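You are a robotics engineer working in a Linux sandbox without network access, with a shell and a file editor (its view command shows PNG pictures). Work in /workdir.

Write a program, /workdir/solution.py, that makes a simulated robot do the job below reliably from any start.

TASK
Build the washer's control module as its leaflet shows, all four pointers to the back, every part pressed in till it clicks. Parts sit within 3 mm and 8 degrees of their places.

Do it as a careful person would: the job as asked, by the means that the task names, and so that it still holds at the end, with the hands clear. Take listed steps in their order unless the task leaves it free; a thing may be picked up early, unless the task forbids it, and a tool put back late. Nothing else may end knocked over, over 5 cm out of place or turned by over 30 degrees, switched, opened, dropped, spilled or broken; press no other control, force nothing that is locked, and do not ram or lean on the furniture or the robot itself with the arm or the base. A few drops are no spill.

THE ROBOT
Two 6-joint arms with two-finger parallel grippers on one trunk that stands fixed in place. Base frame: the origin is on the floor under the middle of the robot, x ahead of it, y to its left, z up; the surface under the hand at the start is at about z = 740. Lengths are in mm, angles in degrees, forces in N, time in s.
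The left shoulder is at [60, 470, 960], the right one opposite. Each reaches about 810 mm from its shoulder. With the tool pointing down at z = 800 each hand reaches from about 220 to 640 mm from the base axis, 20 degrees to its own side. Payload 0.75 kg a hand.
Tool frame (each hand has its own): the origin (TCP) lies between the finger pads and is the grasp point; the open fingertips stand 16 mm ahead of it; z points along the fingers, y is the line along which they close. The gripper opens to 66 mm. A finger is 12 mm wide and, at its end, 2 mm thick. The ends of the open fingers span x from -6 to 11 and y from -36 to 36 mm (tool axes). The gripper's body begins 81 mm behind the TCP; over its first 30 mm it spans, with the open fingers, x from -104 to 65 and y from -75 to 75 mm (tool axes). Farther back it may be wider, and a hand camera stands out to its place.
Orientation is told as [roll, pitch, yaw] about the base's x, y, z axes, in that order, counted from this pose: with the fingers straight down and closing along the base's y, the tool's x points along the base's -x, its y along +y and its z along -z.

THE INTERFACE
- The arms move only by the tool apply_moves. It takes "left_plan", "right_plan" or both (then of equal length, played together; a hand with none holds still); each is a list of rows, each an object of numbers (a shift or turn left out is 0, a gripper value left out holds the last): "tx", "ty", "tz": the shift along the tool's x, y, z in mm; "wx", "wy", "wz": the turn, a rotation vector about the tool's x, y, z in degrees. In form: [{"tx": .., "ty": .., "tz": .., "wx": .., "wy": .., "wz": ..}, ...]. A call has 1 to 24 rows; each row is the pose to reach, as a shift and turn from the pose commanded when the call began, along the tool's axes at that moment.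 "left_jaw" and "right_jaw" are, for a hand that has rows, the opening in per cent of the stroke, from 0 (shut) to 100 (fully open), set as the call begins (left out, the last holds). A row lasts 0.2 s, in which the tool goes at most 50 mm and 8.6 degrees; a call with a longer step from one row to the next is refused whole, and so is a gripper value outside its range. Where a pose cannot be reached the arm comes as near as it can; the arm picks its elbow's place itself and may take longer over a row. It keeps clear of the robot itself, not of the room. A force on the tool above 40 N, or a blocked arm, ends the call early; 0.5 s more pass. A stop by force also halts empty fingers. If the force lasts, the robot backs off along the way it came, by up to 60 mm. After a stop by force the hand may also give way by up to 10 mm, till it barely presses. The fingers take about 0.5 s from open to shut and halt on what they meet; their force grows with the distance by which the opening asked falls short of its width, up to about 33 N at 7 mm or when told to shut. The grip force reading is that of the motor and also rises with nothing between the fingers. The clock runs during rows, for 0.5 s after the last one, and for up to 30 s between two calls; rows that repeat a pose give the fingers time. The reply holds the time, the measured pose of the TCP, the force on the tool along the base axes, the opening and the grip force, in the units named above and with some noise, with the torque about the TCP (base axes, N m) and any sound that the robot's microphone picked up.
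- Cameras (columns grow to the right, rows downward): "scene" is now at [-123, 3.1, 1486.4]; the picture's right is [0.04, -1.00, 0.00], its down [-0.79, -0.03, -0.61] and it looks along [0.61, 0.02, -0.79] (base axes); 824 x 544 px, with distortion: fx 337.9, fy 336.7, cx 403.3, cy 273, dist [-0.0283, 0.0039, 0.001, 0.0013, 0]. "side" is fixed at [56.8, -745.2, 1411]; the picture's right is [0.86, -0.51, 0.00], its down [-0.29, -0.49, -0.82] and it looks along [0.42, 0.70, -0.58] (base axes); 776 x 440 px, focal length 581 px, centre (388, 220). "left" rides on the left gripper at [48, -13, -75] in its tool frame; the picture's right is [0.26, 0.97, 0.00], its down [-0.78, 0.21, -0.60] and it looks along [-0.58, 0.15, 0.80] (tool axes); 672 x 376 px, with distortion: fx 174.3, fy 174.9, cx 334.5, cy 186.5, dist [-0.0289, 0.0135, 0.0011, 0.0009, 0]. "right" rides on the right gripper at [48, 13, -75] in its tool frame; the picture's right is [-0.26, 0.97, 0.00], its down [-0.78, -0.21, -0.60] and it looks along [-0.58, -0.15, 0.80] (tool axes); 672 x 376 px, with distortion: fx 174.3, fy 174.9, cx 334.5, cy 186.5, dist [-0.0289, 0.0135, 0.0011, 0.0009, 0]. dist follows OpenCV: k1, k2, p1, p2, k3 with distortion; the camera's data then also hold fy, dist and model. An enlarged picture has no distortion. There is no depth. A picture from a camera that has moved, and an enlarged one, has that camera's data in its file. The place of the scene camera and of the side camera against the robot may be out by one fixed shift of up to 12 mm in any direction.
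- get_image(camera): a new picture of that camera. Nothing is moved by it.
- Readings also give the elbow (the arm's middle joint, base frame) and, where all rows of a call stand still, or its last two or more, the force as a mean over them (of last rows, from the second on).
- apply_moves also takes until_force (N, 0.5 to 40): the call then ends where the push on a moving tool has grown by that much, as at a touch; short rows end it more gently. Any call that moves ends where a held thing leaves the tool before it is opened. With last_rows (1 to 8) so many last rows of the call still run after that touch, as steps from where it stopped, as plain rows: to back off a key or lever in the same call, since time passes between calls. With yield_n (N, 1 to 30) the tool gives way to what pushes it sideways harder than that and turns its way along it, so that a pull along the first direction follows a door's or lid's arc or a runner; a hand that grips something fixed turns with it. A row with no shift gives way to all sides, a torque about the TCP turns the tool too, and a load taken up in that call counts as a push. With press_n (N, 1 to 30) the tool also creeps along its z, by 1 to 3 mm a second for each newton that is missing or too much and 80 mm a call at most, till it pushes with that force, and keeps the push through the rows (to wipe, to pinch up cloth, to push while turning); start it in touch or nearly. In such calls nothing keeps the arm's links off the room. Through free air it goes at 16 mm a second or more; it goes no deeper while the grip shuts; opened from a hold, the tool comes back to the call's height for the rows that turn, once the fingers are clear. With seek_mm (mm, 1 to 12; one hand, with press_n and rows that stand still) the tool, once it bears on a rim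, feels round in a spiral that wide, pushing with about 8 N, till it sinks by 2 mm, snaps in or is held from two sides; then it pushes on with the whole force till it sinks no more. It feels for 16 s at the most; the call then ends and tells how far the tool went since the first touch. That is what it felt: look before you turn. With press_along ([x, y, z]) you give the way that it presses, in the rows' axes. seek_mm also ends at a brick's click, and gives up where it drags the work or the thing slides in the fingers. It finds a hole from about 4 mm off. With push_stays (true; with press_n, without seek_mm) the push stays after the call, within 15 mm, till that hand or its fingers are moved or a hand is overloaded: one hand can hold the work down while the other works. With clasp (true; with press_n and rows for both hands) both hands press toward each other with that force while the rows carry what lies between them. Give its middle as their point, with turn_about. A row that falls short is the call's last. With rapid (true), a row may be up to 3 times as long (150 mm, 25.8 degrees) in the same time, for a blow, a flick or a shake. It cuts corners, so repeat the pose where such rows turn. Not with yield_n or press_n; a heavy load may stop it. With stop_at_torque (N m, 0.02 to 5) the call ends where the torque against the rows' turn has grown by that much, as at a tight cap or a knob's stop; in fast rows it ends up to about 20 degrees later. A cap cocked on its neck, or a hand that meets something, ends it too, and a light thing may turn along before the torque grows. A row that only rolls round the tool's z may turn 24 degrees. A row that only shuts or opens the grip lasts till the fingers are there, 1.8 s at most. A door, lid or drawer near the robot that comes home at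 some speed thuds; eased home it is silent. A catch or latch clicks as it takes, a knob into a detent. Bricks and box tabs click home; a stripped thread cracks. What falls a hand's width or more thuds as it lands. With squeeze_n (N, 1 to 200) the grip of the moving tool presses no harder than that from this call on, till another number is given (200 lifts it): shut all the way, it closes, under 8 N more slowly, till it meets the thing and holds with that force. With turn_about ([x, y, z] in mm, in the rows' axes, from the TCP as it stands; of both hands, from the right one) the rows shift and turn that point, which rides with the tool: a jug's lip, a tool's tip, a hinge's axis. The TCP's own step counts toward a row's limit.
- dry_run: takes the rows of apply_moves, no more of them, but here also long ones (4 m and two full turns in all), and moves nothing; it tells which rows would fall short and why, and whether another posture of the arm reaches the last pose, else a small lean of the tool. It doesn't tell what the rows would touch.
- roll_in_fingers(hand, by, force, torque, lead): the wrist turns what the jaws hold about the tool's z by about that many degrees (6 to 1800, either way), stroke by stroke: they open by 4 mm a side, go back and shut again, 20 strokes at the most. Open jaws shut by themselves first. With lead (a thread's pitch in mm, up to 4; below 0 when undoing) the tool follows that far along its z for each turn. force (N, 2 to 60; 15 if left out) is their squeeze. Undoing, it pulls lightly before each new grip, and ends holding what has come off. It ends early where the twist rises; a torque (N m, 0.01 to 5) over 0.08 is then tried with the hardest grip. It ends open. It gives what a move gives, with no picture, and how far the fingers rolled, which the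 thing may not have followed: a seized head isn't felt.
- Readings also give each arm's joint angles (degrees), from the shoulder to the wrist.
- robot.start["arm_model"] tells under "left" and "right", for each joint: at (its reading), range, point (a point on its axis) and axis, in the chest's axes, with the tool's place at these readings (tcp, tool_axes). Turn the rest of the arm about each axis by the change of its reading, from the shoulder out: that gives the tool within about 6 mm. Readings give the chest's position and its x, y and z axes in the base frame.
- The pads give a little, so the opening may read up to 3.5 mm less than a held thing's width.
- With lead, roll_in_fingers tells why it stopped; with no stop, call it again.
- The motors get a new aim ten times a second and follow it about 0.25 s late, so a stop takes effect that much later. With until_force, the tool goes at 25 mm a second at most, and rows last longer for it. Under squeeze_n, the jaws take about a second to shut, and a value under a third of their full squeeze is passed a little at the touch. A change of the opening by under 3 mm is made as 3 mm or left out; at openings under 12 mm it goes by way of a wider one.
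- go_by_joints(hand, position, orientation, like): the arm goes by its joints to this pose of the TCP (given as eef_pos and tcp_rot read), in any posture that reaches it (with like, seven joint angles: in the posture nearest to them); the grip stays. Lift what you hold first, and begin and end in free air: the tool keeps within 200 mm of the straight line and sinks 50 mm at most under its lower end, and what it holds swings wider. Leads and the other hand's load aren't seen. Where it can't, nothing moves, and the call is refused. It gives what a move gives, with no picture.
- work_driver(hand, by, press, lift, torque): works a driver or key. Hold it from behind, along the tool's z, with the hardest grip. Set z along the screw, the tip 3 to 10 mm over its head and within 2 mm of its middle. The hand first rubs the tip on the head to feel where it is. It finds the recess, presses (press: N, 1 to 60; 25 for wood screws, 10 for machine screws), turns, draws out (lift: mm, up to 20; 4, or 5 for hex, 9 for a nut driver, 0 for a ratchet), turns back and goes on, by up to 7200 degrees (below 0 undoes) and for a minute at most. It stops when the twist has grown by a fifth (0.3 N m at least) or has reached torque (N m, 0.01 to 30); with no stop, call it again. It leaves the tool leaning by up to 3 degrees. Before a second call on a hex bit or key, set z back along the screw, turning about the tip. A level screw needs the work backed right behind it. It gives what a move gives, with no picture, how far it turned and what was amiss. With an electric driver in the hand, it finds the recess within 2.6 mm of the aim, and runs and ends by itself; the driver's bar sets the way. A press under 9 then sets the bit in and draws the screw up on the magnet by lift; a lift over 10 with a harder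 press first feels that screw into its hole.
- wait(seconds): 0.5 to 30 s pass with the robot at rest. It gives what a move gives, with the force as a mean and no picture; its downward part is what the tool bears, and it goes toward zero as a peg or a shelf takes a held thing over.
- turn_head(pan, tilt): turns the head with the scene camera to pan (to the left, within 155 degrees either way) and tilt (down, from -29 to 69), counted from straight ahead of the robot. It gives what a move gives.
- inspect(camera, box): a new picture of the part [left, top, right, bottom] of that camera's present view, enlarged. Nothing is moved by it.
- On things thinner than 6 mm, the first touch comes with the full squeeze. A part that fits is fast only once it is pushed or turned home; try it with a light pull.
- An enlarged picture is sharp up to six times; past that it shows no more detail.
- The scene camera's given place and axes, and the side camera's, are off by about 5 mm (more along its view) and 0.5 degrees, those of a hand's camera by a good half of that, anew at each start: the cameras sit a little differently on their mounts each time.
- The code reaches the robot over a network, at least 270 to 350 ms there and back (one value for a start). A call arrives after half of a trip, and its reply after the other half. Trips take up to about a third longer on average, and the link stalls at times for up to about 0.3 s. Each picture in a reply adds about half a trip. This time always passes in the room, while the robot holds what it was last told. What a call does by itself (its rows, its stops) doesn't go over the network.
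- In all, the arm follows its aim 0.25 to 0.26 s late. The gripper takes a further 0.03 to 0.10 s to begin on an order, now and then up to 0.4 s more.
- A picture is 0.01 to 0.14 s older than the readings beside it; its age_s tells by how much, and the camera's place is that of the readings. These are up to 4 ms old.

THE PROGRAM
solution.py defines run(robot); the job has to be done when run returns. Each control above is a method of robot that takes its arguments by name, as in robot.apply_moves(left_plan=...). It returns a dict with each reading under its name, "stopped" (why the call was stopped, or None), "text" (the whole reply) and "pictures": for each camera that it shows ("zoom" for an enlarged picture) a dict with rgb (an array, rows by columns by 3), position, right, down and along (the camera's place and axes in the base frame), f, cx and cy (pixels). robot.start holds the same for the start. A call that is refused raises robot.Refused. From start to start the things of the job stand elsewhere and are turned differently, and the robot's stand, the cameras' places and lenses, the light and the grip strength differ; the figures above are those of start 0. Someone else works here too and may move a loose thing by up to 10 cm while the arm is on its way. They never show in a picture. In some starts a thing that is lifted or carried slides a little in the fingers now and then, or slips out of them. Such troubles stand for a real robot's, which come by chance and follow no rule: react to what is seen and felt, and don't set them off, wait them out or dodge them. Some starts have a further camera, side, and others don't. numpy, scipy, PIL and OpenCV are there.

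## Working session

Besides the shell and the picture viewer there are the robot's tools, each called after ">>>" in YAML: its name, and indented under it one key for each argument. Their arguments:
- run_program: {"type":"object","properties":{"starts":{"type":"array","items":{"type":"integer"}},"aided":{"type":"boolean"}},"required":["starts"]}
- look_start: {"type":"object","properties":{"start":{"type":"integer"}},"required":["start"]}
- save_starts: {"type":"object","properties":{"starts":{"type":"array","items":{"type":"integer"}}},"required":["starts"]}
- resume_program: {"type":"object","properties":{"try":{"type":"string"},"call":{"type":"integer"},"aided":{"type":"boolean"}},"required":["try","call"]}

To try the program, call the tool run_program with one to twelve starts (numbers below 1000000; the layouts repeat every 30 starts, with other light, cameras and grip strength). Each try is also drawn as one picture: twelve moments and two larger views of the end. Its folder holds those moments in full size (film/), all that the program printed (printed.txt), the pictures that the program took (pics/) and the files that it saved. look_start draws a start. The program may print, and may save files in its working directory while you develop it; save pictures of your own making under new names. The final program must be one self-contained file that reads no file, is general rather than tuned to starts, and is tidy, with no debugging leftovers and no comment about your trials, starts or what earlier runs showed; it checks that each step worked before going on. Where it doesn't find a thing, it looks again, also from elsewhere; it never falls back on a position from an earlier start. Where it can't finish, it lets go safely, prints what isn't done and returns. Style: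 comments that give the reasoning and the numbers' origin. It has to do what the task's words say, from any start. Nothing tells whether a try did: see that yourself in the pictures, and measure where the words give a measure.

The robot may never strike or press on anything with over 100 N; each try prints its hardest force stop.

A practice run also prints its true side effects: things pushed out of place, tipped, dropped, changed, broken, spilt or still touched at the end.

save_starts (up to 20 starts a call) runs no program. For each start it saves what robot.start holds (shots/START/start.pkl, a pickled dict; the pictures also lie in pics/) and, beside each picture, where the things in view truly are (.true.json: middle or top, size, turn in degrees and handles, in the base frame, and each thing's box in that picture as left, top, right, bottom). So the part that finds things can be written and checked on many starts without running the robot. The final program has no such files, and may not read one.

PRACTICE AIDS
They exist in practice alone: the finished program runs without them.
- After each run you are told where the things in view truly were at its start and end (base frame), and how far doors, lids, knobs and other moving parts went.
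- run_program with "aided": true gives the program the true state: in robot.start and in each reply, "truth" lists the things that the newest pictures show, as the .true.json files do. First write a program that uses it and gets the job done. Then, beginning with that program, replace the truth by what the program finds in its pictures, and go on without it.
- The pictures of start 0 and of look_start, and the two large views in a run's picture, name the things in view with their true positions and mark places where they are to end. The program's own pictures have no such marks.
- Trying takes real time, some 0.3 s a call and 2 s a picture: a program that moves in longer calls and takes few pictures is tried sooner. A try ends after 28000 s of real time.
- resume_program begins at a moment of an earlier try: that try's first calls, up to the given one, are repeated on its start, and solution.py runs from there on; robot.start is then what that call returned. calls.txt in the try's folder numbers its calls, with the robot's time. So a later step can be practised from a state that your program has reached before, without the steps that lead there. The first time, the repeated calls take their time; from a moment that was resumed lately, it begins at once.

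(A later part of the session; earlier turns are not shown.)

```bash
cd /workdir && cat src/f_bench.py src/g_parts.py
```

```text
# ---------------------------------------------------------------------------------------------
# Finding the tray, and calibrating the arms on it.
# ---------------------------------------------------------------------------------------------

TABLE_HEIGHT = 740.0  # roughly, as the task gives it; the calibration measures the tray's own


def tool_pose(tip, azimuth=0.0, lean=0.0, roll=0.0):
    """The tool with its fingertips at a point, leaning from straight down toward an azimuth.

    At roll 0 the hand camera is on the low side of a leaning tool."""
    R = about(2, azimuth) @ about(1, -lean) @ TOOL_DOWN @ about(2, roll)
    return pose(R, np.asarray(tip, float) - R @ TIP)


def park_pose(arm):
    """Beside the tray, out of the scene camera's sight of it and out of the other arm's way."""
    return tool_pose(arm.shoulder + (270, -70 * arm.side, 30), -15 * arm.side)


def plain_pixels(picture, points):
    """Where points lie in a camera's plain picture, with its distortion."""
    axes = np.array([picture["right"], picture["down"], picture["along"]])
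    seen = (np.asarray(points, float) - picture["position"]) @ axes.T
    flat = seen[..., :2] / np.maximum(seen[..., 2:], 1.0)
    k1, k2 = picture["dist"][:2] if picture.get("dist") is not None else (0, 0)
    square = (flat ** 2).sum(-1, keepdims=True).clip(0, 4)
    return flat * (1 + k1 * square + k2 * square ** 2) * picture["f"] \
        + (picture["cx"], picture["cy"])


def mosaic(robot, picture, points):
    """One sharp view of the scene camera around some points, joined from enlarged pictures."""
    size = np.array(picture["rgb"].shape[1::-1])
    zoom = min(6.0, 2100 / picture["f"])  # about 0.45 mm to a pixel
    uv = plain_pixels(picture, points)
    low, high = uv.min(0).clip(0, size), uv.max(0).clip(0, size)
    tile = np.ceil(size / zoom)
    counts = np.ceil((high - low - 5) / (tile - 5)).clip(1).astype(int)
    starts = [np.linspace(low[k], high[k] - tile[k], counts[k]) if counts[k] > 1
              else np.array([(low[k] + high[k] - tile[k]) / 2]) for k in (0, 1)]
    tiles = []
    for corner in itertools.product(*starts):
        corner = np.clip(np.round(corner), 0, size - tile)
        box = np.r_[corner, corner + tile].astype(int).tolist()
        tiles.append(robot.inspect(camera="scene", box=box)["pictures"]["zoom"])
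    f = tiles[0]["f"]
    origins = np.array([-np.array([t["cx"], t["cy"]]) * f / t["f"] for t in tiles])
    centre = -origins.min(0).round()
    whole = tuple((origins.max(0) + centre + size).astype(int).tolist())
    rgb = np.zeros(whole[::-1] + (3,), np.uint8)
    for t, origin in zip(tiles, origins):
        M = np.c_[np.eye(2) * f / t["f"], origin + centre]
        cv2.warpAffine(np.ascontiguousarray(t["rgb"]), M, whole, rgb, cv2.INTER_LINEAR,
                       cv2.BORDER_TRANSPARENT)
    return View(dict(tiles[0], rgb=rgb, cx=centre[0], cy=centre[1]))


def find_mat(view):
    """The tray's rough pose: the large blue rectangle at the table's height, or None."""
    scale, origin = 4.0, np.array([100.0, -900.0])
    grid = np.stack(np.meshgrid(np.arange(250), np.arange(450), indexing="ij"), -1)
    level = TABLE_HEIGHT + MAT_HEIGHT
    uv = view.project(np.dstack([grid * scale + origin, np.full(grid.shape[:2], level)]))
    red, green, blue = np.moveaxis(view.colours(uv), -1, 0)
    for blueness in (1.25, 1.15, 1.35, 1.05):  # the light's colour varies; the wood is under 0.8
        mask = (blue > blueness * red) & (green > red) & view.inside(uv)
        mask = cv2.morphologyEx(mask.astype(np.uint8), cv2.MORPH_OPEN, np.ones((3, 3), np.uint8))
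        count, labels, stats, _ = cv2.connectedComponentsWithStats(mask)
        for label in 1 + np.flatnonzero(stats[1:, cv2.CC_STAT_AREA] > 3000):
            cells = np.argwhere(labels == label) * scale + origin
            middle, sides, angle = cv2.minAreaRect(cells.astype(np.float32))
            if np.abs(np.sort(sides) - (MAT_BACK - MAT_FRONT, 2 * MAT_SIDE)).max() < 50:
                yaw = (angle + (90 if sides[0] > sides[1] else 0) + 90) % 180 - 90
                return shift(*middle, level) @ spin(yaw) @ shift(-(MAT_BACK + MAT_FRONT) / 2)
    return None


def refit(views, shape, T, spread, covers=(), enough=0.88, hop=3.5):
    """Fits a shape, then hops aside: a fit may have settled on the next edge of several alike."""
    best = fit(views, shape, T, spread, covers, (10, 8, 6, 4, 3, 2, 1.5))
    for _ in range(3):
        if best[1] > enough:
            break
        hops = [fit(views, shape, best[0] @ shift(way * hop), spread, covers, (6, 4, 3, 2, 1.5), T)
                for way in (EX, -EX, EY, -EY, EZ, -EZ)]
        better = max(hops, key=lambda result: result[1])
        if better[1] < best[1] + 0.01:
            break
        best = better
    return best


def search(view, shape, T, reach, spread, covers=(), turns=(-4, -2, 0, 2, 4), depths=(0,)):
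    """Fits a shape whose pose may be out by reach pixels, and by some turns and depths."""
    sight = unit(T[:3, 3] - view.T[:3, 3])
    guesses = [shift(sight * depth) @ T @ spin(turn) for turn in turns for depth in depths]
    fits = [fit([view], shape, guess, spread, covers, (10, 8, 6, 4, 3, 2))
            for guess in [T] + [found for _, found in slide(view, shape, guesses, reach, covers, 4)[:3]]]
    return refit([view], shape, max(fits, key=lambda result: result[1])[0], spread, covers)


# Views for the calibration: a point of the tray (its y counts toward the arm's own side), and the
# tool's azimuth (counted inward), lean and roll. They span the postures that the job uses.
CALIBRATION_VIEWS = (((-20, 170), 20, 20, 0), ((-40, 170), 30, 0, 90), ((-70, 230), -60, 35, 0),
                     ((-70, 240), 110, 40, 0), ((-50, 90), 45, 40, 0), ((-10, 100), 0, 42, 180),
                     ((-30, 50), 80, 30, 180), ((-50, 220), 40, 5, -90))


def calibration_pose(arm, tray, height, target, azimuth, lean, roll):
    """A reachable pose whose camera looks past the fingers at the target, or as near as may be."""
    point = apply(tray, (target[0], -arm.side * target[1], 0))
    R = tool_pose((0, 0, 0), arm.side * azimuth, lean, arm.side * roll)[:3, :3]
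    for pull in np.arange(0, 300, 15.0):
        aim = point + pull * unit((arm.shoulder + (330, 150 * arm.side, 0) - point) * (1, 1, 0))
        for gap in np.arange(150, 400, 10.0):
            T = pose(R, aim - R @ (arm.camera[:3, 3] + gap * unit((-0.2, 0, 1))))
            if apply(T, hand_points(66))[:, 2].min() > height:
                break
        if arm.strain(T) < 3:
            return T, aim
    return None


def sighting(view, tray, found, doubt):
    """What a fit of the tray tells: the read joint angles, the camera's pose, and its weights."""
    seen = inverse(view.T) @ found
    carry = np.kron(np.eye(2), seen[:3, :3])  # from the tray's axes to the camera's
    carry[:3, 3:] = np.cross(seen[:3, 3], seen[:3, :3].T).T * np.pi / 180
    doubt = 4 * carry @ doubt @ carry.T + np.diag([0.3, 0.3, 0.3, 0.08, 0.08, 0.08]) ** 2
    return view.read, tray @ inverse(seen), np.linalg.inv(np.linalg.cholesky(doubt))


def solve_calibration(arm, sightings):
    """Finds the joints' offsets, the camera's mount and the stand that explain the sightings.

    Returns by how much each is missed, in mm and degrees."""
    # The task tells of 2 to 6 degrees at the hand, of some 3 mm and 0.3 degrees at its camera, and
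    # of up to 12 mm for the scene camera, by which the tray was placed.
    doubt = np.array([3, 3, 3, 3, 3, 3, 3, 3, 3, 0.4, 0.4, 0.4, 12, 12, 12, 0.3, 0.3])

    def misses(x):
        arm.offsets, arm.mount = x[:6], nudge(x[6:12])
        arm.base = shift(arm.shoulder) @ nudge(np.r_[x[12:], 0]) @ shift(-arm.shoulder)
        return np.array([motion_of(inverse(arm.eye(read)) @ eye) for read, eye, _ in sightings])

    def weighed(x):
        return np.r_[np.concatenate([s[2] @ miss for s, miss in zip(sightings, misses(x))]),
                     x / doubt]

    x = least_squares(weighed, np.zeros(17), x_scale=doubt, loss="soft_l1").x
    return misses(least_squares(weighed, x, x_scale=doubt, loss="cauchy", f_scale=2.0).x)


def calibrate(arm, tray, stage):
    """Shows the tray to the hand's camera from several sides, and fits the arm's errors to that."""
    views, sightings = [], []
    for target in CALIBRATION_VIEWS:
        rough = len(sightings) < 3  # until then the hand may be 30 mm from where it is read
        height = tray[2, 3] + (90 if rough else 60)
        found = calibration_pose(arm, tray, height, *target)
        if found is None:
            continue
        arm.travel(found[0], height + 10)
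        view = arm.look(found[1], 200)
        views.append(view)
        T, share, doubt = search(view, stage, tray, 120 if rough else 40, (10, 10, 10, 3, 3, 3),
                                 (), (-3, 0, 3), (-12, 0, 12) if rough else (0,))
        if share > 0.6:
            sightings.append(sighting(view, tray, T, doubt))
            solve_calibration(arm, sightings)
    # A fit may have gone astray while little was known; now each starts from what all agree on.
    for _ in range(2):
        sightings = []
        for view in views:
            arm.locate(view)
            T, share, doubt = fit([view], stage, tray, (4, 4, 4, 1, 1, 1))
            if share > 0.7:
                sightings.append(sighting(view, tray, T, doubt))
        if len(sightings) < 5:
            return False
        misses = solve_calibration(arm, sightings)
    arm.white = white_of(views, tray)
    print(arm.name, len(sightings), np.linalg.norm(misses[:, :3], axis=1).round(1))  # DEV
    return np.median(np.linalg.norm(misses[:, :3], axis=1)) < 1.5
# ---------------------------------------------------------------------------------------------
# The relief of all that stands on the table.
# ---------------------------------------------------------------------------------------------

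class Relief:
    """Heights in cells of 1 mm. The hand comes down from above, so they tell all it can meet."""

    ORIGIN, SIZE = np.array([200, -640]), (720, 1280)

    def __init__(self, z):
        self.z = np.full(self.SIZE, z, np.float32)  # a level, or another relief's heights

    def add(self, shape, T):
        for corners, planes, _ in shape.solids:
            corners, normals = apply(T, corners), planes[:, :3] @ T[:3, :3].T
            low = np.floor(corners[:, :2].min(0) - self.ORIGIN).astype(int).clip(0, self.SIZE)
            high = np.ceil(corners[:, :2].max(0) - self.ORIGIN + 1).astype(int).clip(0, self.SIZE)
            x = np.arange(low[0], high[0])[:, None] + self.ORIGIN[0] - T[0, 3]
            y = np.arange(low[1], high[1])[None, :] + self.ORIGIN[1] - T[1, 3]
            top, bottom = corners[:, 2].max(), corners[:, 2].min()
            for (nx, ny, nz), offset in zip(normals, planes[:, 3]):
                # Upright faces count as very steep; 0.3 mm more keeps thin pins from dropping out.
                z = T[2, 3] - (nx * x + ny * y + offset - 0.3 * (1 - abs(nz))) \
                    / (nz if abs(nz) > 1e-3 else 1e-3)
                top, bottom = (top, np.maximum(bottom, z)) if nz < -1e-3 \
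                    else (np.minimum(top, z), bottom)
            window = self.z[low[0]:high[0], low[1]:high[1]]
            np.maximum(window, np.where(top >= bottom, top, 0), out=window, casting="unsafe")
        return self

    def grown(self, margin):
        disc = cv2.getStructuringElement(cv2.MORPH_ELLIPSE, (2 * margin + 1,) * 2)
        return Relief(cv2.dilate(self.z, disc))

    def under(self, points):
        i = np.rint(points[..., 0] - self.ORIGIN[0]).astype(int).clip(0, self.SIZE[0] - 1)
        j = np.rint(points[..., 1] - self.ORIGIN[1]).astype(int).clip(0, self.SIZE[1] - 1)
        return self.z[i, j]

    def gap(self, points):
        """How far a set of points, or each of several sets, could sink."""
        return (points[..., 2] - self.under(points)).min(-1)


# ---------------------------------------------------------------------------------------------
# Finding loose parts: by colour, then by silhouette, then by edges.
# ---------------------------------------------------------------------------------------------

# Colours against white, measured in pictures: the mean and the spread of log(red / green),
# log(blue / green) and log(brightness).
COLOURS = {"mat": ((-0.22, 0.12, -0.4), (0.05, 0.04, 0.4)),
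           "wood": ((0.16, -0.26, -0.25), (0.05, 0.06, 0.35)),
           "black": ((-0.03, 0.05, -1.6), (0.13, 0.12, 0.33)),
           "blue": ((-0.56, 0.57, -0.5), (0.15, 0.10, 0.45)),
           "red": ((0.85, -0.06, -0.55), (0.22, 0.08, 0.55)),
           "orange": ((0.46, -0.68, -0.3), (0.08, 0.16, 0.5)),
           "yellow": ((0.11, -0.77, -0.25), (0.06, 0.18, 0.4)),
           "green": ((-0.66, -0.45, -0.6), (0.16, 0.14, 0.45)),
           "cream": ((0.015, -0.12, -0.25), (0.03, 0.04, 0.45)),
           "white": ((-0.015, 0.015, -0.15), (0.035, 0.03, 0.35)),
           "brass": ((0.02, -0.33, -1.1), (0.12, 0.16, 0.4))}
MAT_COLOUR = np.array([0.505, 0.635, 0.725])  # the steadiest measure of a camera's white
NAMES = list(COLOURS) + ["grey"]
FLOOR, HIDDEN = 100, 101  # more values of a backdrop than the colours' numbers
GRAIN = 0.6               # mm to a pixel while silhouettes are compared


def colour_shares(rgb, white):
    """For each colour, how likely each pixel has it."""
    level = np.log(rgb.astype(np.float32) / np.float32(white) + 0.04)
    features = (level[..., 0] - level[..., 1], level[..., 2] - level[..., 1], level.max(-1))
    odds = {}
    for name, (means, spreads) in COLOURS.items():
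        square = sum(((f - m) / s) ** 2 for f, m, s in zip(features, means, spreads))
        odds[name] = (1 + square / 8) ** -5.5 / float(np.prod(spreads))  # a bell with wide skirts
    total = sum(odds.values()) + 0.3
    return {name: odd / total for name, odd in odds.items()}


def white_of(views, tray):
    """How white looks to a camera, from the mat in its pictures."""
    grid = apply(tray, [(x, y, 0) for x in range(-200, 90, 8) for y in range(-340, 340, 8)])
    seen = []
    for view in views:
        uv = view.project(grid)
        seen.append(view.colours(uv[view.inside(uv) & (apply(inverse(view.T), grid)[:, 2] > 0)]))
    rgb = np.vstack(seen)[:, 0]
    return np.median(rgb[(rgb[:, 2] > 1.15 * rgb[:, 0]) & (rgb[:, 1] > 60)], 0) / MAT_COLOUR


def backdrop(view, things):
    """The depths and the colours' numbers that the known things, as (shape, pose), would show."""
    depth = np.full((view.height, view.width), 1e5, np.float32)
    labels = np.full(depth.shape, FLOOR, np.uint8)
    for shape, T in things:
        view.cast(shape, T, depth, labels, lambda c: FLOOR if c == "mat" else NAMES.index(c))
    for shape, T, _ in view.covers:
        view.cast(shape, T, depth, labels, lambda c: HIDDEN)
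    labels[view.rgb.max(2) == 0] = HIDDEN  # outside the picture
    return depth, labels


def near_mask(mask, reach):
    return cv2.dilate(mask.astype(np.uint8), np.ones((2 * reach + 1,) * 2, np.uint8)) > 0


class Spot:
    """The surroundings of a point in one view, ready to be compared with poses of a part."""

    def __init__(self, view, point, things, size=76.0):
        self.view = view.facing(point, size, GRAIN)
        coarse = np.linalg.norm(point - view.T[:3, 3]) / view.f > 0.3
        self.sharp = view.facing(point, size, 0.3 if coarse else 0.2)
        self.shares = colour_shares(self.view.rgb, view.white)
        self.depth, self.behind = backdrop(self.view, things)
        self.maps = {}

    def evidence(self, kind):
        """One layer for each of the kind's colours: from 1 where it shows to -1 where it does not.

        It is near 0 where something else may stand before the part, or would look the same."""
        if kind.name not in self.maps:
            shares, layers = self.shares, []
            hidden = near_mask(self.behind == HIDDEN, 2)
            floor = shares["mat"] + shares["wood"]
            against = np.where(near_mask(self.behind != FLOOR, 1), 0.3, 0.4 + 0.6 * floor)
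            for colour in kind.colours:
                p = shares[colour]
                if colour == "brass":  # pins are thin and take on their surroundings' colour
                    p = np.maximum(p, 0.6 * (1 - floor - shares[kind.colour]).clip(0))
                elif colour == kind.colour:  # across print and highlights
                    p = cv2.morphologyEx(p, cv2.MORPH_CLOSE, np.ones((5, 5), np.uint8))
                same = near_mask(self.behind == NAMES.index(colour), 2)
                layer = np.where(hidden, 0, np.where(same, 0.5 * (p - 0.5).clip(None, 0),
                                                     p - (1 - p) * against))
                # Pins and marks are small but tell which way the part lies: they count more. What
                # the body earns where they are is theirs too, so that they are not a loss.
                layers.append(1.5 * layer + layers[0].clip(0) if layers else layer)
            self.maps[kind.name] = np.dstack(layers).astype(np.float32)
        return self.maps[kind.name]

    def gain(self, kind, T):
        """The area, in square mm, that a pose explains less that which speaks against it."""
        image = np.zeros(self.behind.shape, np.uint8)
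        self.view.cast(kind.shape, T, self.depth + 0.5, image, lambda c: 1 + kind.colours.index(c))
        evidence = self.evidence(kind)
        around = near_mask(image, 5) & ~near_mask(image, 2)  # the colour should end with the part
        return GRAIN ** 2 * (sum(evidence[image == k + 1, k].sum() for k in range(len(kind.colours)))
                             - 0.6 * evidence[around, 0].clip(0).sum())

    def slide(self, kind, T, reach):
        """Slides a rough drawing of a pose across the picture: the best gain, its middle's ray."""
        image = np.zeros(self.behind.shape, np.uint8)
        height = apply(inverse(T), self.view.T[:3, 3])[2]
        for corners, _, colour in sorted(kind.shape.solids,  # they are stacked along Z
                                         key=lambda solid: -abs(height - solid[0][:, 2].mean())):
            self.view.paint(image, apply(T, corners), 1 + kind.colours.index(colour))
        u, v, width, height = cv2.boundingRect(image)
        if not width:
            return -np.inf, None
        left, top = max(u - reach, 0), max(v - reach, 0)
        drawing = image[v:v + height, u:u + width, None] == 1 + np.arange(len(kind.colours))
        gains = cv2.matchTemplate(
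            self.evidence(kind)[top:v + height + reach, left:u + width + reach],
            drawing.astype(np.float32), cv2.TM_CCORR)
        _, gain, _, (du, dv) = cv2.minMaxLoc(gains)
        middle = self.view.project(apply(T, kind.middle)) + (left + du - u, top + dv - v)
        return gain * GRAIN ** 2, self.view.rays(middle)


def any_turns(count):
    """Evenly spread orientations, by the super-Fibonacci spiral."""
    s = np.arange(count) + 0.5
    r, a, b = np.sqrt(s / count), 2 * np.pi * s / np.sqrt(2), 2 * np.pi * s / 1.533751168755
    rest = np.sqrt(1 - r ** 2)
    turns = Rotation.from_quat(np.c_[r * np.sin(a), r * np.cos(a), rest * np.sin(b),
                                     rest * np.cos(b)]).as_matrix()
    return turns


def landings(kind, R, eye, ray, relief):
    """The poses, with the part's middle on a ray, in which it just touches what is below."""
    turned = pose(R) @ shift(-kind.middle)
    heights = np.arange(TABLE_HEIGHT + 75, TABLE_HEIGHT, -0.5)
    middles = eye + ray * ((heights - eye[2]) / min(ray[2], -0.1))[:, None]
    gaps = relief.gap(apply(turned, kind.probes) + middles[:, None])
    touching = np.flatnonzero((gaps[:-1] > 0) & (gaps[1:] <= 0))
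    return [shift(middles[k] - EZ * max(gaps[k + 1], -0.5) * (gaps[k] < 1) + ray * 0.3) @ turned
            for k in touching]


def judge(kind, T, spots, spread, covers):
    """Fits a pose by its edges. Returns its worth (square mm explained, on average) and the pose."""
    T, share, _ = fit([spot.sharp for spot in spots], kind.shape, T, spread, covers, (5, 3, 2))
    gain = np.mean([spot.gain(kind, T) for spot in spots])
    return gain + 0.7 * kind.area * (share - 0.7), T


def spread_for(T, across, up, tilt, yaw):
    """A covariance that is given in the base's axes, in those of a pose."""
    carry = np.kron(np.eye(2), T[:3, :3].T)
    return carry @ np.diag(np.array([across, across, up, tilt, tilt, yaw]) ** 2) @ carry.T


def best_pose(kind, spots, point, relief, covers, anyhow=False, reach=16):
    """Looks for a part near a point: resting on a face or, with anyhow, leaning in any way."""
    spot, eye = spots[0], spots[0].view.T[:3, 3]
    if anyhow:
        turns = [R for R in any_turns(500 if kind.round else 1400) if kind.round or R[2, 0] > 0]
    else:
        turns = [about(2, yaw) @ rest[:3, :3] for k, rest in enumerate(kind.rests)
                 for yaw in np.arange(0, 180 if abs(rest[2, 2]) > 0.99 and not kind.round else 360,
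                                      12.0 if k == 0 or not kind.round else 45.0)]
    slid = [(*spot.slide(kind, pose(R, point) @ shift(-kind.middle), int(reach / GRAIN)), R)
            for R in turns]
    slid.sort(key=lambda item: -item[0])
    found, tried = [], []
    for gain, ray, R in slid[:60]:
        if len(tried) == (10 if anyhow else 5) or gain < max(0.7 * slid[0][0], 0.1 * kind.area):
            break
        if any(np.trace(R.T @ other) > 2.87 for other in tried):  # within 20 degrees
            continue
        tried.append(R)
        for T in landings(kind, R, eye, ray, relief):
            if anyhow:
                found.append(judge(kind, T, spots, spread_for(T, 3, 1.5, 12, 12), covers))
            elif relief.under(apply(T, kind.middle)) > apply(T, kind.probes)[:, 2].min() - 1.5:
                found.append(judge(kind, T, spots, spread_for(T, 2.5, 0.3, 0.7, 8), covers))
    return max(found, key=lambda item: item[0], default=(-np.inf, None))


# ---------------------------------------------------------------------------------------------
# The bench: where everything is believed to be.
# ---------------------------------------------------------------------------------------------

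NEEDED = collections.Counter(name for name, _, _ in itertools.chain(*STEPS))


class Part:
    def __init__(self, kind, T, worth=1.0):
        self.kind, self.T, self.worth = kind, T, worth  # worth: about 1 for a part in plain sight
        self.seat = None  # (carrier, pose on it), once it has been put in

    @property
    def middle(self):
        return apply(self.T, self.kind.middle)


class Bench:
    def __init__(self, tray):
        self.tray, self.level = tray, tray[2, 3]
        self.carriers = {name: Part(kind, tray @ STAND_PLACES[name])
                         for name, kind in CARRIERS.items()}
        self.parts = []
        self.ground = Relief(self.level - MAT_HEIGHT).add(TRAY, tray)
        self.scene = None

    def things(self, *without):
        """All that is known, as (shape, pose), but for some parts or carriers."""
        return [(TRAY, self.tray)] + [(part.kind.shape, part.T) for part in
                                      [*self.carriers.values(), *self.parts] if part not in without]

    def relief(self, *without):
        relief = Relief(self.ground.z)
        for shape, T in self.things(*without)[1:]:
            relief.add(shape, T)
        return relief

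    def covers(self, view, point, *without, reach=45.0):
        """The solids that may stand between a camera and what is near a point."""
        sight, shape = unit(view.T[:3, 3] - point), Shape()
        for thing, T in self.things(*without):
            for solid in thing.solids:
                corners = apply(T, solid[0]) - point
                radius = np.linalg.norm(np.ptp(corners, axis=0)) / 2
                middle = corners.mean(0)
                if np.linalg.norm(middle - sight * max(middle @ sight, 0)) < radius + reach:
                    single = Shape()
                    single.solids = [solid]
                    shape.add(single, T)
        return [(shape, np.eye(4), 0.0)]

    def identify(self, kinds, views, point, *without, guess=None, relief=None):
        """The part, of one of some kinds, that best explains what views show near a point."""
        things, relief = self.things(*without), relief or self.relief(*without)
        spots = [Spot(view, point, things) for view in views]
        covers = self.covers(views[0], point, *without)
        found = []
        for kind in kinds:
            found.append((*best_pose(kind, spots, point, relief, covers), kind))
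            for x, y in NESTS if kind.pins else ():
                T = self.tray @ shift(x, y, NEST_TOP - 0.4)
                if np.linalg.norm(T[:2, 3] - point[:2]) < 25:
                    found.append((*judge(kind, T, spots, (1.5, 2, 0.5, 2, 2, 8), covers), kind))
        if guess is not None:
            kind, T = guess.kind, guess.T
            worth, T = judge(kind, T, spots, spread_for(T, 1.5, 0.5, 2, 4), covers)
            found.append((worth + 0.02 * kind.area, T, kind))
        worth, T, kind = max(found, key=lambda item: item[0])
        if 0.05 * kind.area < worth < 0.85 * kind.area:
            for kind in kinds:  # leaning on something is rare: it has to explain clearly more
                worth, T = best_pose(kind, spots, point, relief, covers, anyhow=True)
                found.append((worth - 0.08 * kind.area, T, kind))
        worth, T, kind = max(found, key=lambda item: item[0])
        return Part(kind, T, worth / kind.area)

    def missing(self):
        return NEEDED - collections.Counter(part.kind.name for part in self.parts)

    def patches(self, view, colours):
        """Patches of some colours that nothing known explains, largest first: (colour, point)."""
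        gap = np.linalg.norm(view.T[:3, 3] - view.on_level(
            np.array([view.width, view.height]) / 2, self.level))
        small = view.scaled(min(gap / view.f / 0.9, 1))  # about 0.9 mm to a pixel
        shares, behind = colour_shares(small.rgb, view.white), backdrop(small, self.things())[1]
        found = []
        for colour in colours:
            mask = (shares[colour] > 0.5) & ~near_mask(behind == NAMES.index(colour), 3) \
                & ~near_mask(behind == HIDDEN, 4)
            if colour == "black":  # shadows lie along and under things
                mask &= (shares[colour] > 0.9) & ~near_mask(behind != FLOOR, 4)
            mask = cv2.morphologyEx(mask.astype(np.uint8), cv2.MORPH_OPEN, np.ones((4, 4), np.uint8))
            count, _, stats, middles = cv2.connectedComponentsWithStats(mask)
            for area, uv in zip(stats[1:, cv2.CC_STAT_AREA], middles[1:]):
                point = small.on_level(uv, self.level + 8)
                x, y, _ = apply(inverse(self.tray), point)
                if 25 < area < 6000 and -262 < x < 230 and abs(y) < 480 \
                        and self.ground.under(point) < self.level + 25:
                    found.append((area, colour, point))
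        return [item[1:] for item in sorted(found, key=lambda item: -item[0])]

    def discover(self, view, least=0.4):
        """Adds the missing parts that a view shows."""
        for _ in range(3):  # parts that touch make one patch: each round takes one of them
            missing, relief = self.missing(), self.relief()
            kinds = [KINDS[name] for name in missing]
            found = [self.identify([kind for kind in kinds if kind.colour == colour], [view], point,
                                   relief=relief)
                     for colour, point in self.patches(view, {kind.colour for kind in kinds})]
            count = len(self.parts)
            for part in sorted(found, key=lambda part: -part.worth * part.kind.area ** 0.3):
                if part.worth > least and self.missing()[part.kind.name] and all(
                        np.linalg.norm(np.cross(other.middle - part.middle,
                                                unit(part.middle - view.T[:3, 3]))) > 10
                        for other in self.parts):
                    self.parts.append(part)
            if count == len(self.parts) or not self.missing():
                return
```

```bash
cd /workdir && for s in 0 6; do echo == $s; grep -v "   settle" runs/019_start$s/log.txt; done
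```

```text
== 0
tray [519.61 -40.28 740.94  -0.32   0.3    0.03] 0.9358435638981152
left 8 [0.2 0.5 0.5 0.3 1.3 0.3 0.5 0.3]
True [ 0.97  0.33 -0.27 -3.08  0.41 -0.48] [ 0.04  3.07  0.32 -0.23  0.05  0.01]
right 8 [0.6 0.3 1.2 0.1 0.6 0.3 0.9 0.6]
True [ 0.88  0.17  0.06 -2.71  2.4   1.91] [-2.09 -0.99  4.17  0.04  0.09  0.03]
missing {'black relay': 1}
plan display right 0.4 lean 1 0 tip [0.   5.25 3.5 ] 20.0
hover 0.97 [ 1.19 -0.87  0.89  1.49 -2.09 -0.7 ]
at False False [1.16 1.38 1.73]
68 shut F [4. 7. 3.]
held 0.96 vs last [ 1.59 -0.39 -0.56  0.3   0.01 -0.08] vs square [-0.39  0.3  -0.32] open 18.8
held2 0.89 vs last [-0.11 -0.23  0.1  -1.87 -0.06  0.02] vs square [-0.23 -1.87 -0.29] open 18.8
carrier 0.94 [ 0.26 -0.19 -0.04  0.09  0.24 -0.04]
above True [ 0.12 -0.25 10.26 -0.11  0.32  0.13]
76 down 7 [-0.35 -0.13  7.85] F [3. 1. 2.]
77 down 5 [0.84 0.71 6.66] F [ 0. -1.  6.]
BLOCKED
79 press 4 [0.84 0.42 5.66] F [2. 2. 8.]
80 press 8 [0.65 0.42 5.26] F [ 3.  1. 10.]
81 press 12 [0.54 0.72 4.55] F [ 6.  3. 17.]
82 press 16 [0.49 0.48 3.48] F [ 5.  3. 18.]
83 press 19 [0.21 0.45 1.74] F [ 7.  3. 20.]
84 press 22 [-0.29  0.26  0.84] F [ 6.  4. 21.]
pressed 0.98 vs last [ 0.04 -0.11  0.4  -0.29 -0.41  0.16] vs square [-0.11 -0.29 -0.13] open 18.8
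[-0.67 -0.11  1.68 -0.26 -0.7   0.04]
87 open F [-4. -2. -1.]
seated 0.95 [-0.77 -0.17  1.94 -0.08 -0.7  -0.03]
92 poke 4 [-0.48 -1.03 -0.09] F [-1. -0.  6.]
93 poke 8 [-0.46 -1.17 -0.27] F [ 1.  1. 13.]
94 poke 12 [-0.57 -1.17 -0.46] F [ 4.  2. 17.]
95 poke 16 [-1.53 -1.19 -1.24] F [ 6.  3. 21.] heard: snap
seated 0.95 [-0.76 -0.53  1.25  0.02 -0.12  0.  ]
plan blue relay left 5.6 lean 45 45 tip [ 2.25  0.   14.33] 20.0
hover 0.98 [-0.74  0.41 -1.37  0.26 -0.29 -0.09]
at True False [-1.07  0.53 -2.09]
109 shut F [-0. -0.  0.]
held 0.95 vs last [ 0.81 -1.    1.59 -0.01 -0.14  0.23] vs square [ 0.26  0.04 -0.01] open 18.5
held2 0.92 vs last [ 0.13 -0.05  1.39  0.02  1.34  0.17] vs square [0.21 0.05 0.16] open 18.5
carrier 0.96 [-0.11 -0.36  0.33 -0.11 -0.08 -0.26]
above True [ 0.54 -0.12 11.15  0.32 -0.02 -0.16]
117 down 7 [-0.16 -0.24  8.33] F [-4.  3.  4.]
118 down 5 [-0.71  0.45  7.78] F [-6.  4.  6.]
BLOCKED
120 press 4 [-0.54  0.42  7.21] F [ 3. -2.  7.]
121 press 8 [0.52 0.15 6.15] F [ 0. -0. 10.]
122 press 12 [0.64 0.11 5.84] F [ 6. -2. 12.]
123 press 16 [ 0.65 -0.18  5.53] F [ 6. -3. 14.]
124 press 19 [ 0.92 -0.21  5.05] F [ 6. -4. 18.]
125 press 22 [ 2.89 -0.21  3.69] F [ 3. -2. 20.]
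pressed 0.94 vs last [ 0.97  0.07  2.86  0.04 -0.    0.04] vs square [0.29 0.09 0.19] open 18.5
[ 4.27 -0.06  6.55  0.04  0.15 -0.44]
128 open F [0. 0. 0.]
seated 0.76 [-0.7   0.06  3.1   0.55  2.01 -0.72]
135 poke 4 [ 6.96 -2.45 -8.71] F [1. 0. 5.]
136 poke 8 [ 7.62 -2.16 -8.72] F [ 6. -2. 14.]
137 poke 12 [10.04 -2.2  -8.47] F [-2.  1. 18.]
138 poke 16 [11.43 -2.1  -8.4 ] F [10. -3. 23.]
139 poke 20 [12.3  -2.71 -8.26] F [14. -5. 28.]
140 poke 24 [14.13 -2.61 -8.3 ] F [12. -4. 30.]
TROUBLE the left arm was stopped: stopped in row 3 (left hand): the force on the tool passed its limit at 41 N (the readings are from after the stop); the commanded pose is now the measured one
== 6
tray [522.43  74.45 740.51   0.22   0.21   0.17] 0.9336824522812558
left 8 [0.4 0.5 0.8 0.1 0.6 0.3 0.8 0.3]
True [-0.11 -0.49 -0.19 -0.12 -0.4   1.38] [ 2.02 -1.7  -0.42 -0.15 -0.16 -0.02]
right 8 [0.6 0.3 0.7 0.6 1.8 0.7 0.5 0.9]
True [ 0.52 -0.22  0.51 -1.11 -0.47  0.06] [ 2.72 -2.8  -0.37 -0.12  0.29  0.  ]
missing {'clip': 1}
plan blue relay left 5.5 lean 50 40 tip [ 0.    0.   14.33] 20.0
hover 0.93 [-0.5   0.97 -1.09  0.82 -0.4  -0.68]
at True True [-0.46 -1.07  0.41]
64 shut F [ 1. -0. -0.]
held 0.96 vs last [ 0.96 -1.21  1.7  -0.14  0.2   0.18] vs square [0.06 0.07 0.29] open 18.5
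held2 0.97 vs last [ 0.02 -0.2   0.75 -0.02  0.6   0.06] vs square [-0.14  0.04  0.35] open 18.5
carrier 0.94 [ 0.01 -0.38  0.43 -0.01 -0.03  0.14]
above False [-0.28 -0.71 12.07 -0.31 -0.01 -0.44]
77 down 7 [-0.23 -0.09  8.73] F [-1.  0.  3.]
BLOCKED
79 press 4 [ 0.22 -0.17  7.51] F [ 3. -2.  4.]
80 press 8 [ 1.21 -0.45  7.  ] F [ 3. -1.  7.]
81 press 12 [ 2.16 -0.79  6.37] F [ 1.  0. 15.]
82 press 16 [ 2.26 -0.89  6.37] F [ 4. -2. 17.]
83 press 19 [ 2.69 -0.99  6.16] F [ 6. -2. 19.]
84 press 22 [ 3.4  -0.97  5.85] F [ 6. -3. 20.]
pressed 0.95 vs last [-0.92  0.16  0.37 -0.03  3.03 -0.17] vs square [0.02 0.   0.18] open 18.5
[ 3.02 -0.45  6.3   0.35  2.66 -0.27]
87 open F [ 1. -0. -1.]
seated 0.98 [ 2.61 -0.28  4.29  0.84  2.83 -0.05]
93 poke 4 [ 1.06 -0.18  1.01] F [ 0. -1. 11.]
94 poke 8 [ 1.26 -0.99  0.63] F [ 1. -2. 12.]
95 poke 12 [ 2.65 -2.04 -0.12] F [-2. -0. 15.]
96 poke 16 [ 3.95 -2.51 -1.28] F [-1. -2. 18.]
97 poke 20 [ 4.68 -2.71 -1.66] F [ 1. -3. 22.]
98 poke 24 [ 4.77 -2.71 -1.65] F [ 6. -4. 24.]
99 poke 28 [ 5.82 -2.71 -2.01] F [ 7. -3. 26.]
100 poke 32 [ 6.34 -2.74 -2.1 ] F [ 9. -4. 27.]
seated 0.49 [ 1.69 -0.7   8.05  0.04  3.7  -0.15]
plan blue relay left 6.3 lean 40 50 tip [ 2.25  0.   14.33] 20.0
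hover 0.09 [-0.03  1.4   0.41  0.24  0.09  0.05]
TROUBLE moved
plan yellow key right 3.5 lean 40 50 tip [0.  0.  5.5] 18.0
hover 0.83 [ 0.02  0.16 -0.64  1.51  0.54  0.37]
at False False [-0.42 -0.49 -1.19]
123 shut F [-0. -2. -0.]
held 0.89 vs last [-1.49  0.52  0.07  0.19  1.28 -0.28] vs square [ 0.28 -0.02 -0.01] open 16.9
held2 0.93 vs last [-0.69 -0.08 -0.14 -0.06  1.06 -0.02] vs square [ 0.19 -0.08 -0.03] open 16.9
carrier 0.96 [ 0.15 -0.34  0.1   0.14  0.06  0.02]
above False [ 1.42  0.77  8.78  0.08 -0.03  0.1 ]
137 down 6 [-0.62 -0.69  7.2 ] F [-4. -3.  2.]
138 down 4 [-0.57 -1.21  6.32] F [0. 0. 2.]
BLOCKED
140 press 4 [-0.45 -1.22  6.11] F [2. 1. 7.]
141 press 8 [-0.29 -1.14  6.13] F [ 4.  3. 10.]
142 press 12 [-0.14 -1.25  6.05] F [ 4.  1. 14.]
143 press 16 [-0.02 -1.06  5.64] F [ 4.  2. 16.]
144 press 19 [ 0.02 -1.02  5.57] F [ 3.  3. 21.]
145 press 22 [ 0.33 -0.89  5.57] F [ 5.  4. 21.]
pressed 0.97 vs last [ 0.    0.14  0.06 -0.    0.19  0.  ] vs square [ 0.34 -0.08 -0.03] open 16.9
[ 0.42 -0.45  5.93  0.28  1.12  1.1 ]
148 open F [ 1.  1. -0.]
seated 0.65 [ 1.9   0.03  1.86  0.2   3.11 -0.62]
155 poke 4 [ 3.88  1.95 -4.12] F [-0.  0.  2.]
156 poke 8 [  9.29   4.46 -14.28] F [1. 1. 2.]
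157 poke 12 [ 17.68   7.42 -25.39] F [0. 1. 6.]
158 poke 16 [ 20.98   7.68 -28.67] F [ 0.  1. 15.]
159 poke 20 [ 23.93   8.8  -32.06] F [ 4.  3. 18.]
160 poke 24 [ 24.33   9.   -32.04] F [ 7.  4. 21.]
161 poke 28 [ 24.34   8.92 -32.05] F [ 9.  5. 22.]
162 poke 32 [ 24.42   8.94 -32.04] F [10.  7. 24.]
seated 0.59 [ 2.57 -1.16  8.64 -1.69 -5.61  1.86]
plan clip left 4.5 lean 39 55 tip [ 0.  0. 10.] 12.0
hover 0.49 [-1.1   0.23 -0.49 -0.14  0.1  -0.25]
TROUBLE moved
```

```bash
cd /workdir && ls runs/019_start0 runs/019_start9 | head -120 | tr '\n' ' '; ls runs/019_start0/film | head
```

```text
runs/019_start0: calls.txt film film.png log.txt pics printed.txt s001_hover.jpg s002_open.jpg s003_held.jpg s004_held2.jpg s005_carrier.jpg s006_down.jpg s007_pressed.jpg s008_seated.jpg s009_seated.jpg s010_hover.jpg s011_open.jpg s012_held.jpg s013_held2.jpg s014_carrier.jpg s015_down.jpg s016_pressed.jpg s017_seated.jpg scene.png scene.vw solution.py  runs/019_start9: calls.txt film film.png log.txt pics printed.txt s001_hover.jpg s002_open.jpg s003_held.jpg s004_held2.jpg s005_carrier.jpg s006_down.jpg s007_pressed.jpg s008_seated.jpg s009_seated.jpg s010_hover.jpg s011_open.jpg s012_held.jpg s013_held2.jpg s014_carrier.jpg s015_down.jpg s016_pressed.jpg s017_seated.jpg s018_hover.jpg s019_open.jpg s020_held.jpg s021_held2.jpg s022_carrier.jpg s023_down.jpg s024_pressed.jpg s025_seated.jpg s026_seated.jpg s027_hover.jpg s028_open.jpg s029_held.jpg s030_held2.jpg s031_carrier.jpg s032_down.jpg s033_pressed.jpg s034_seated.jpg scene.png scene.vw solution.py 00_0s.png
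01_17s.png
02_36s.png
03_51s.png
04_72s.png
05_100s.png
06_130s.png
07_170s.png
08_211s.png
09_236s.png
```

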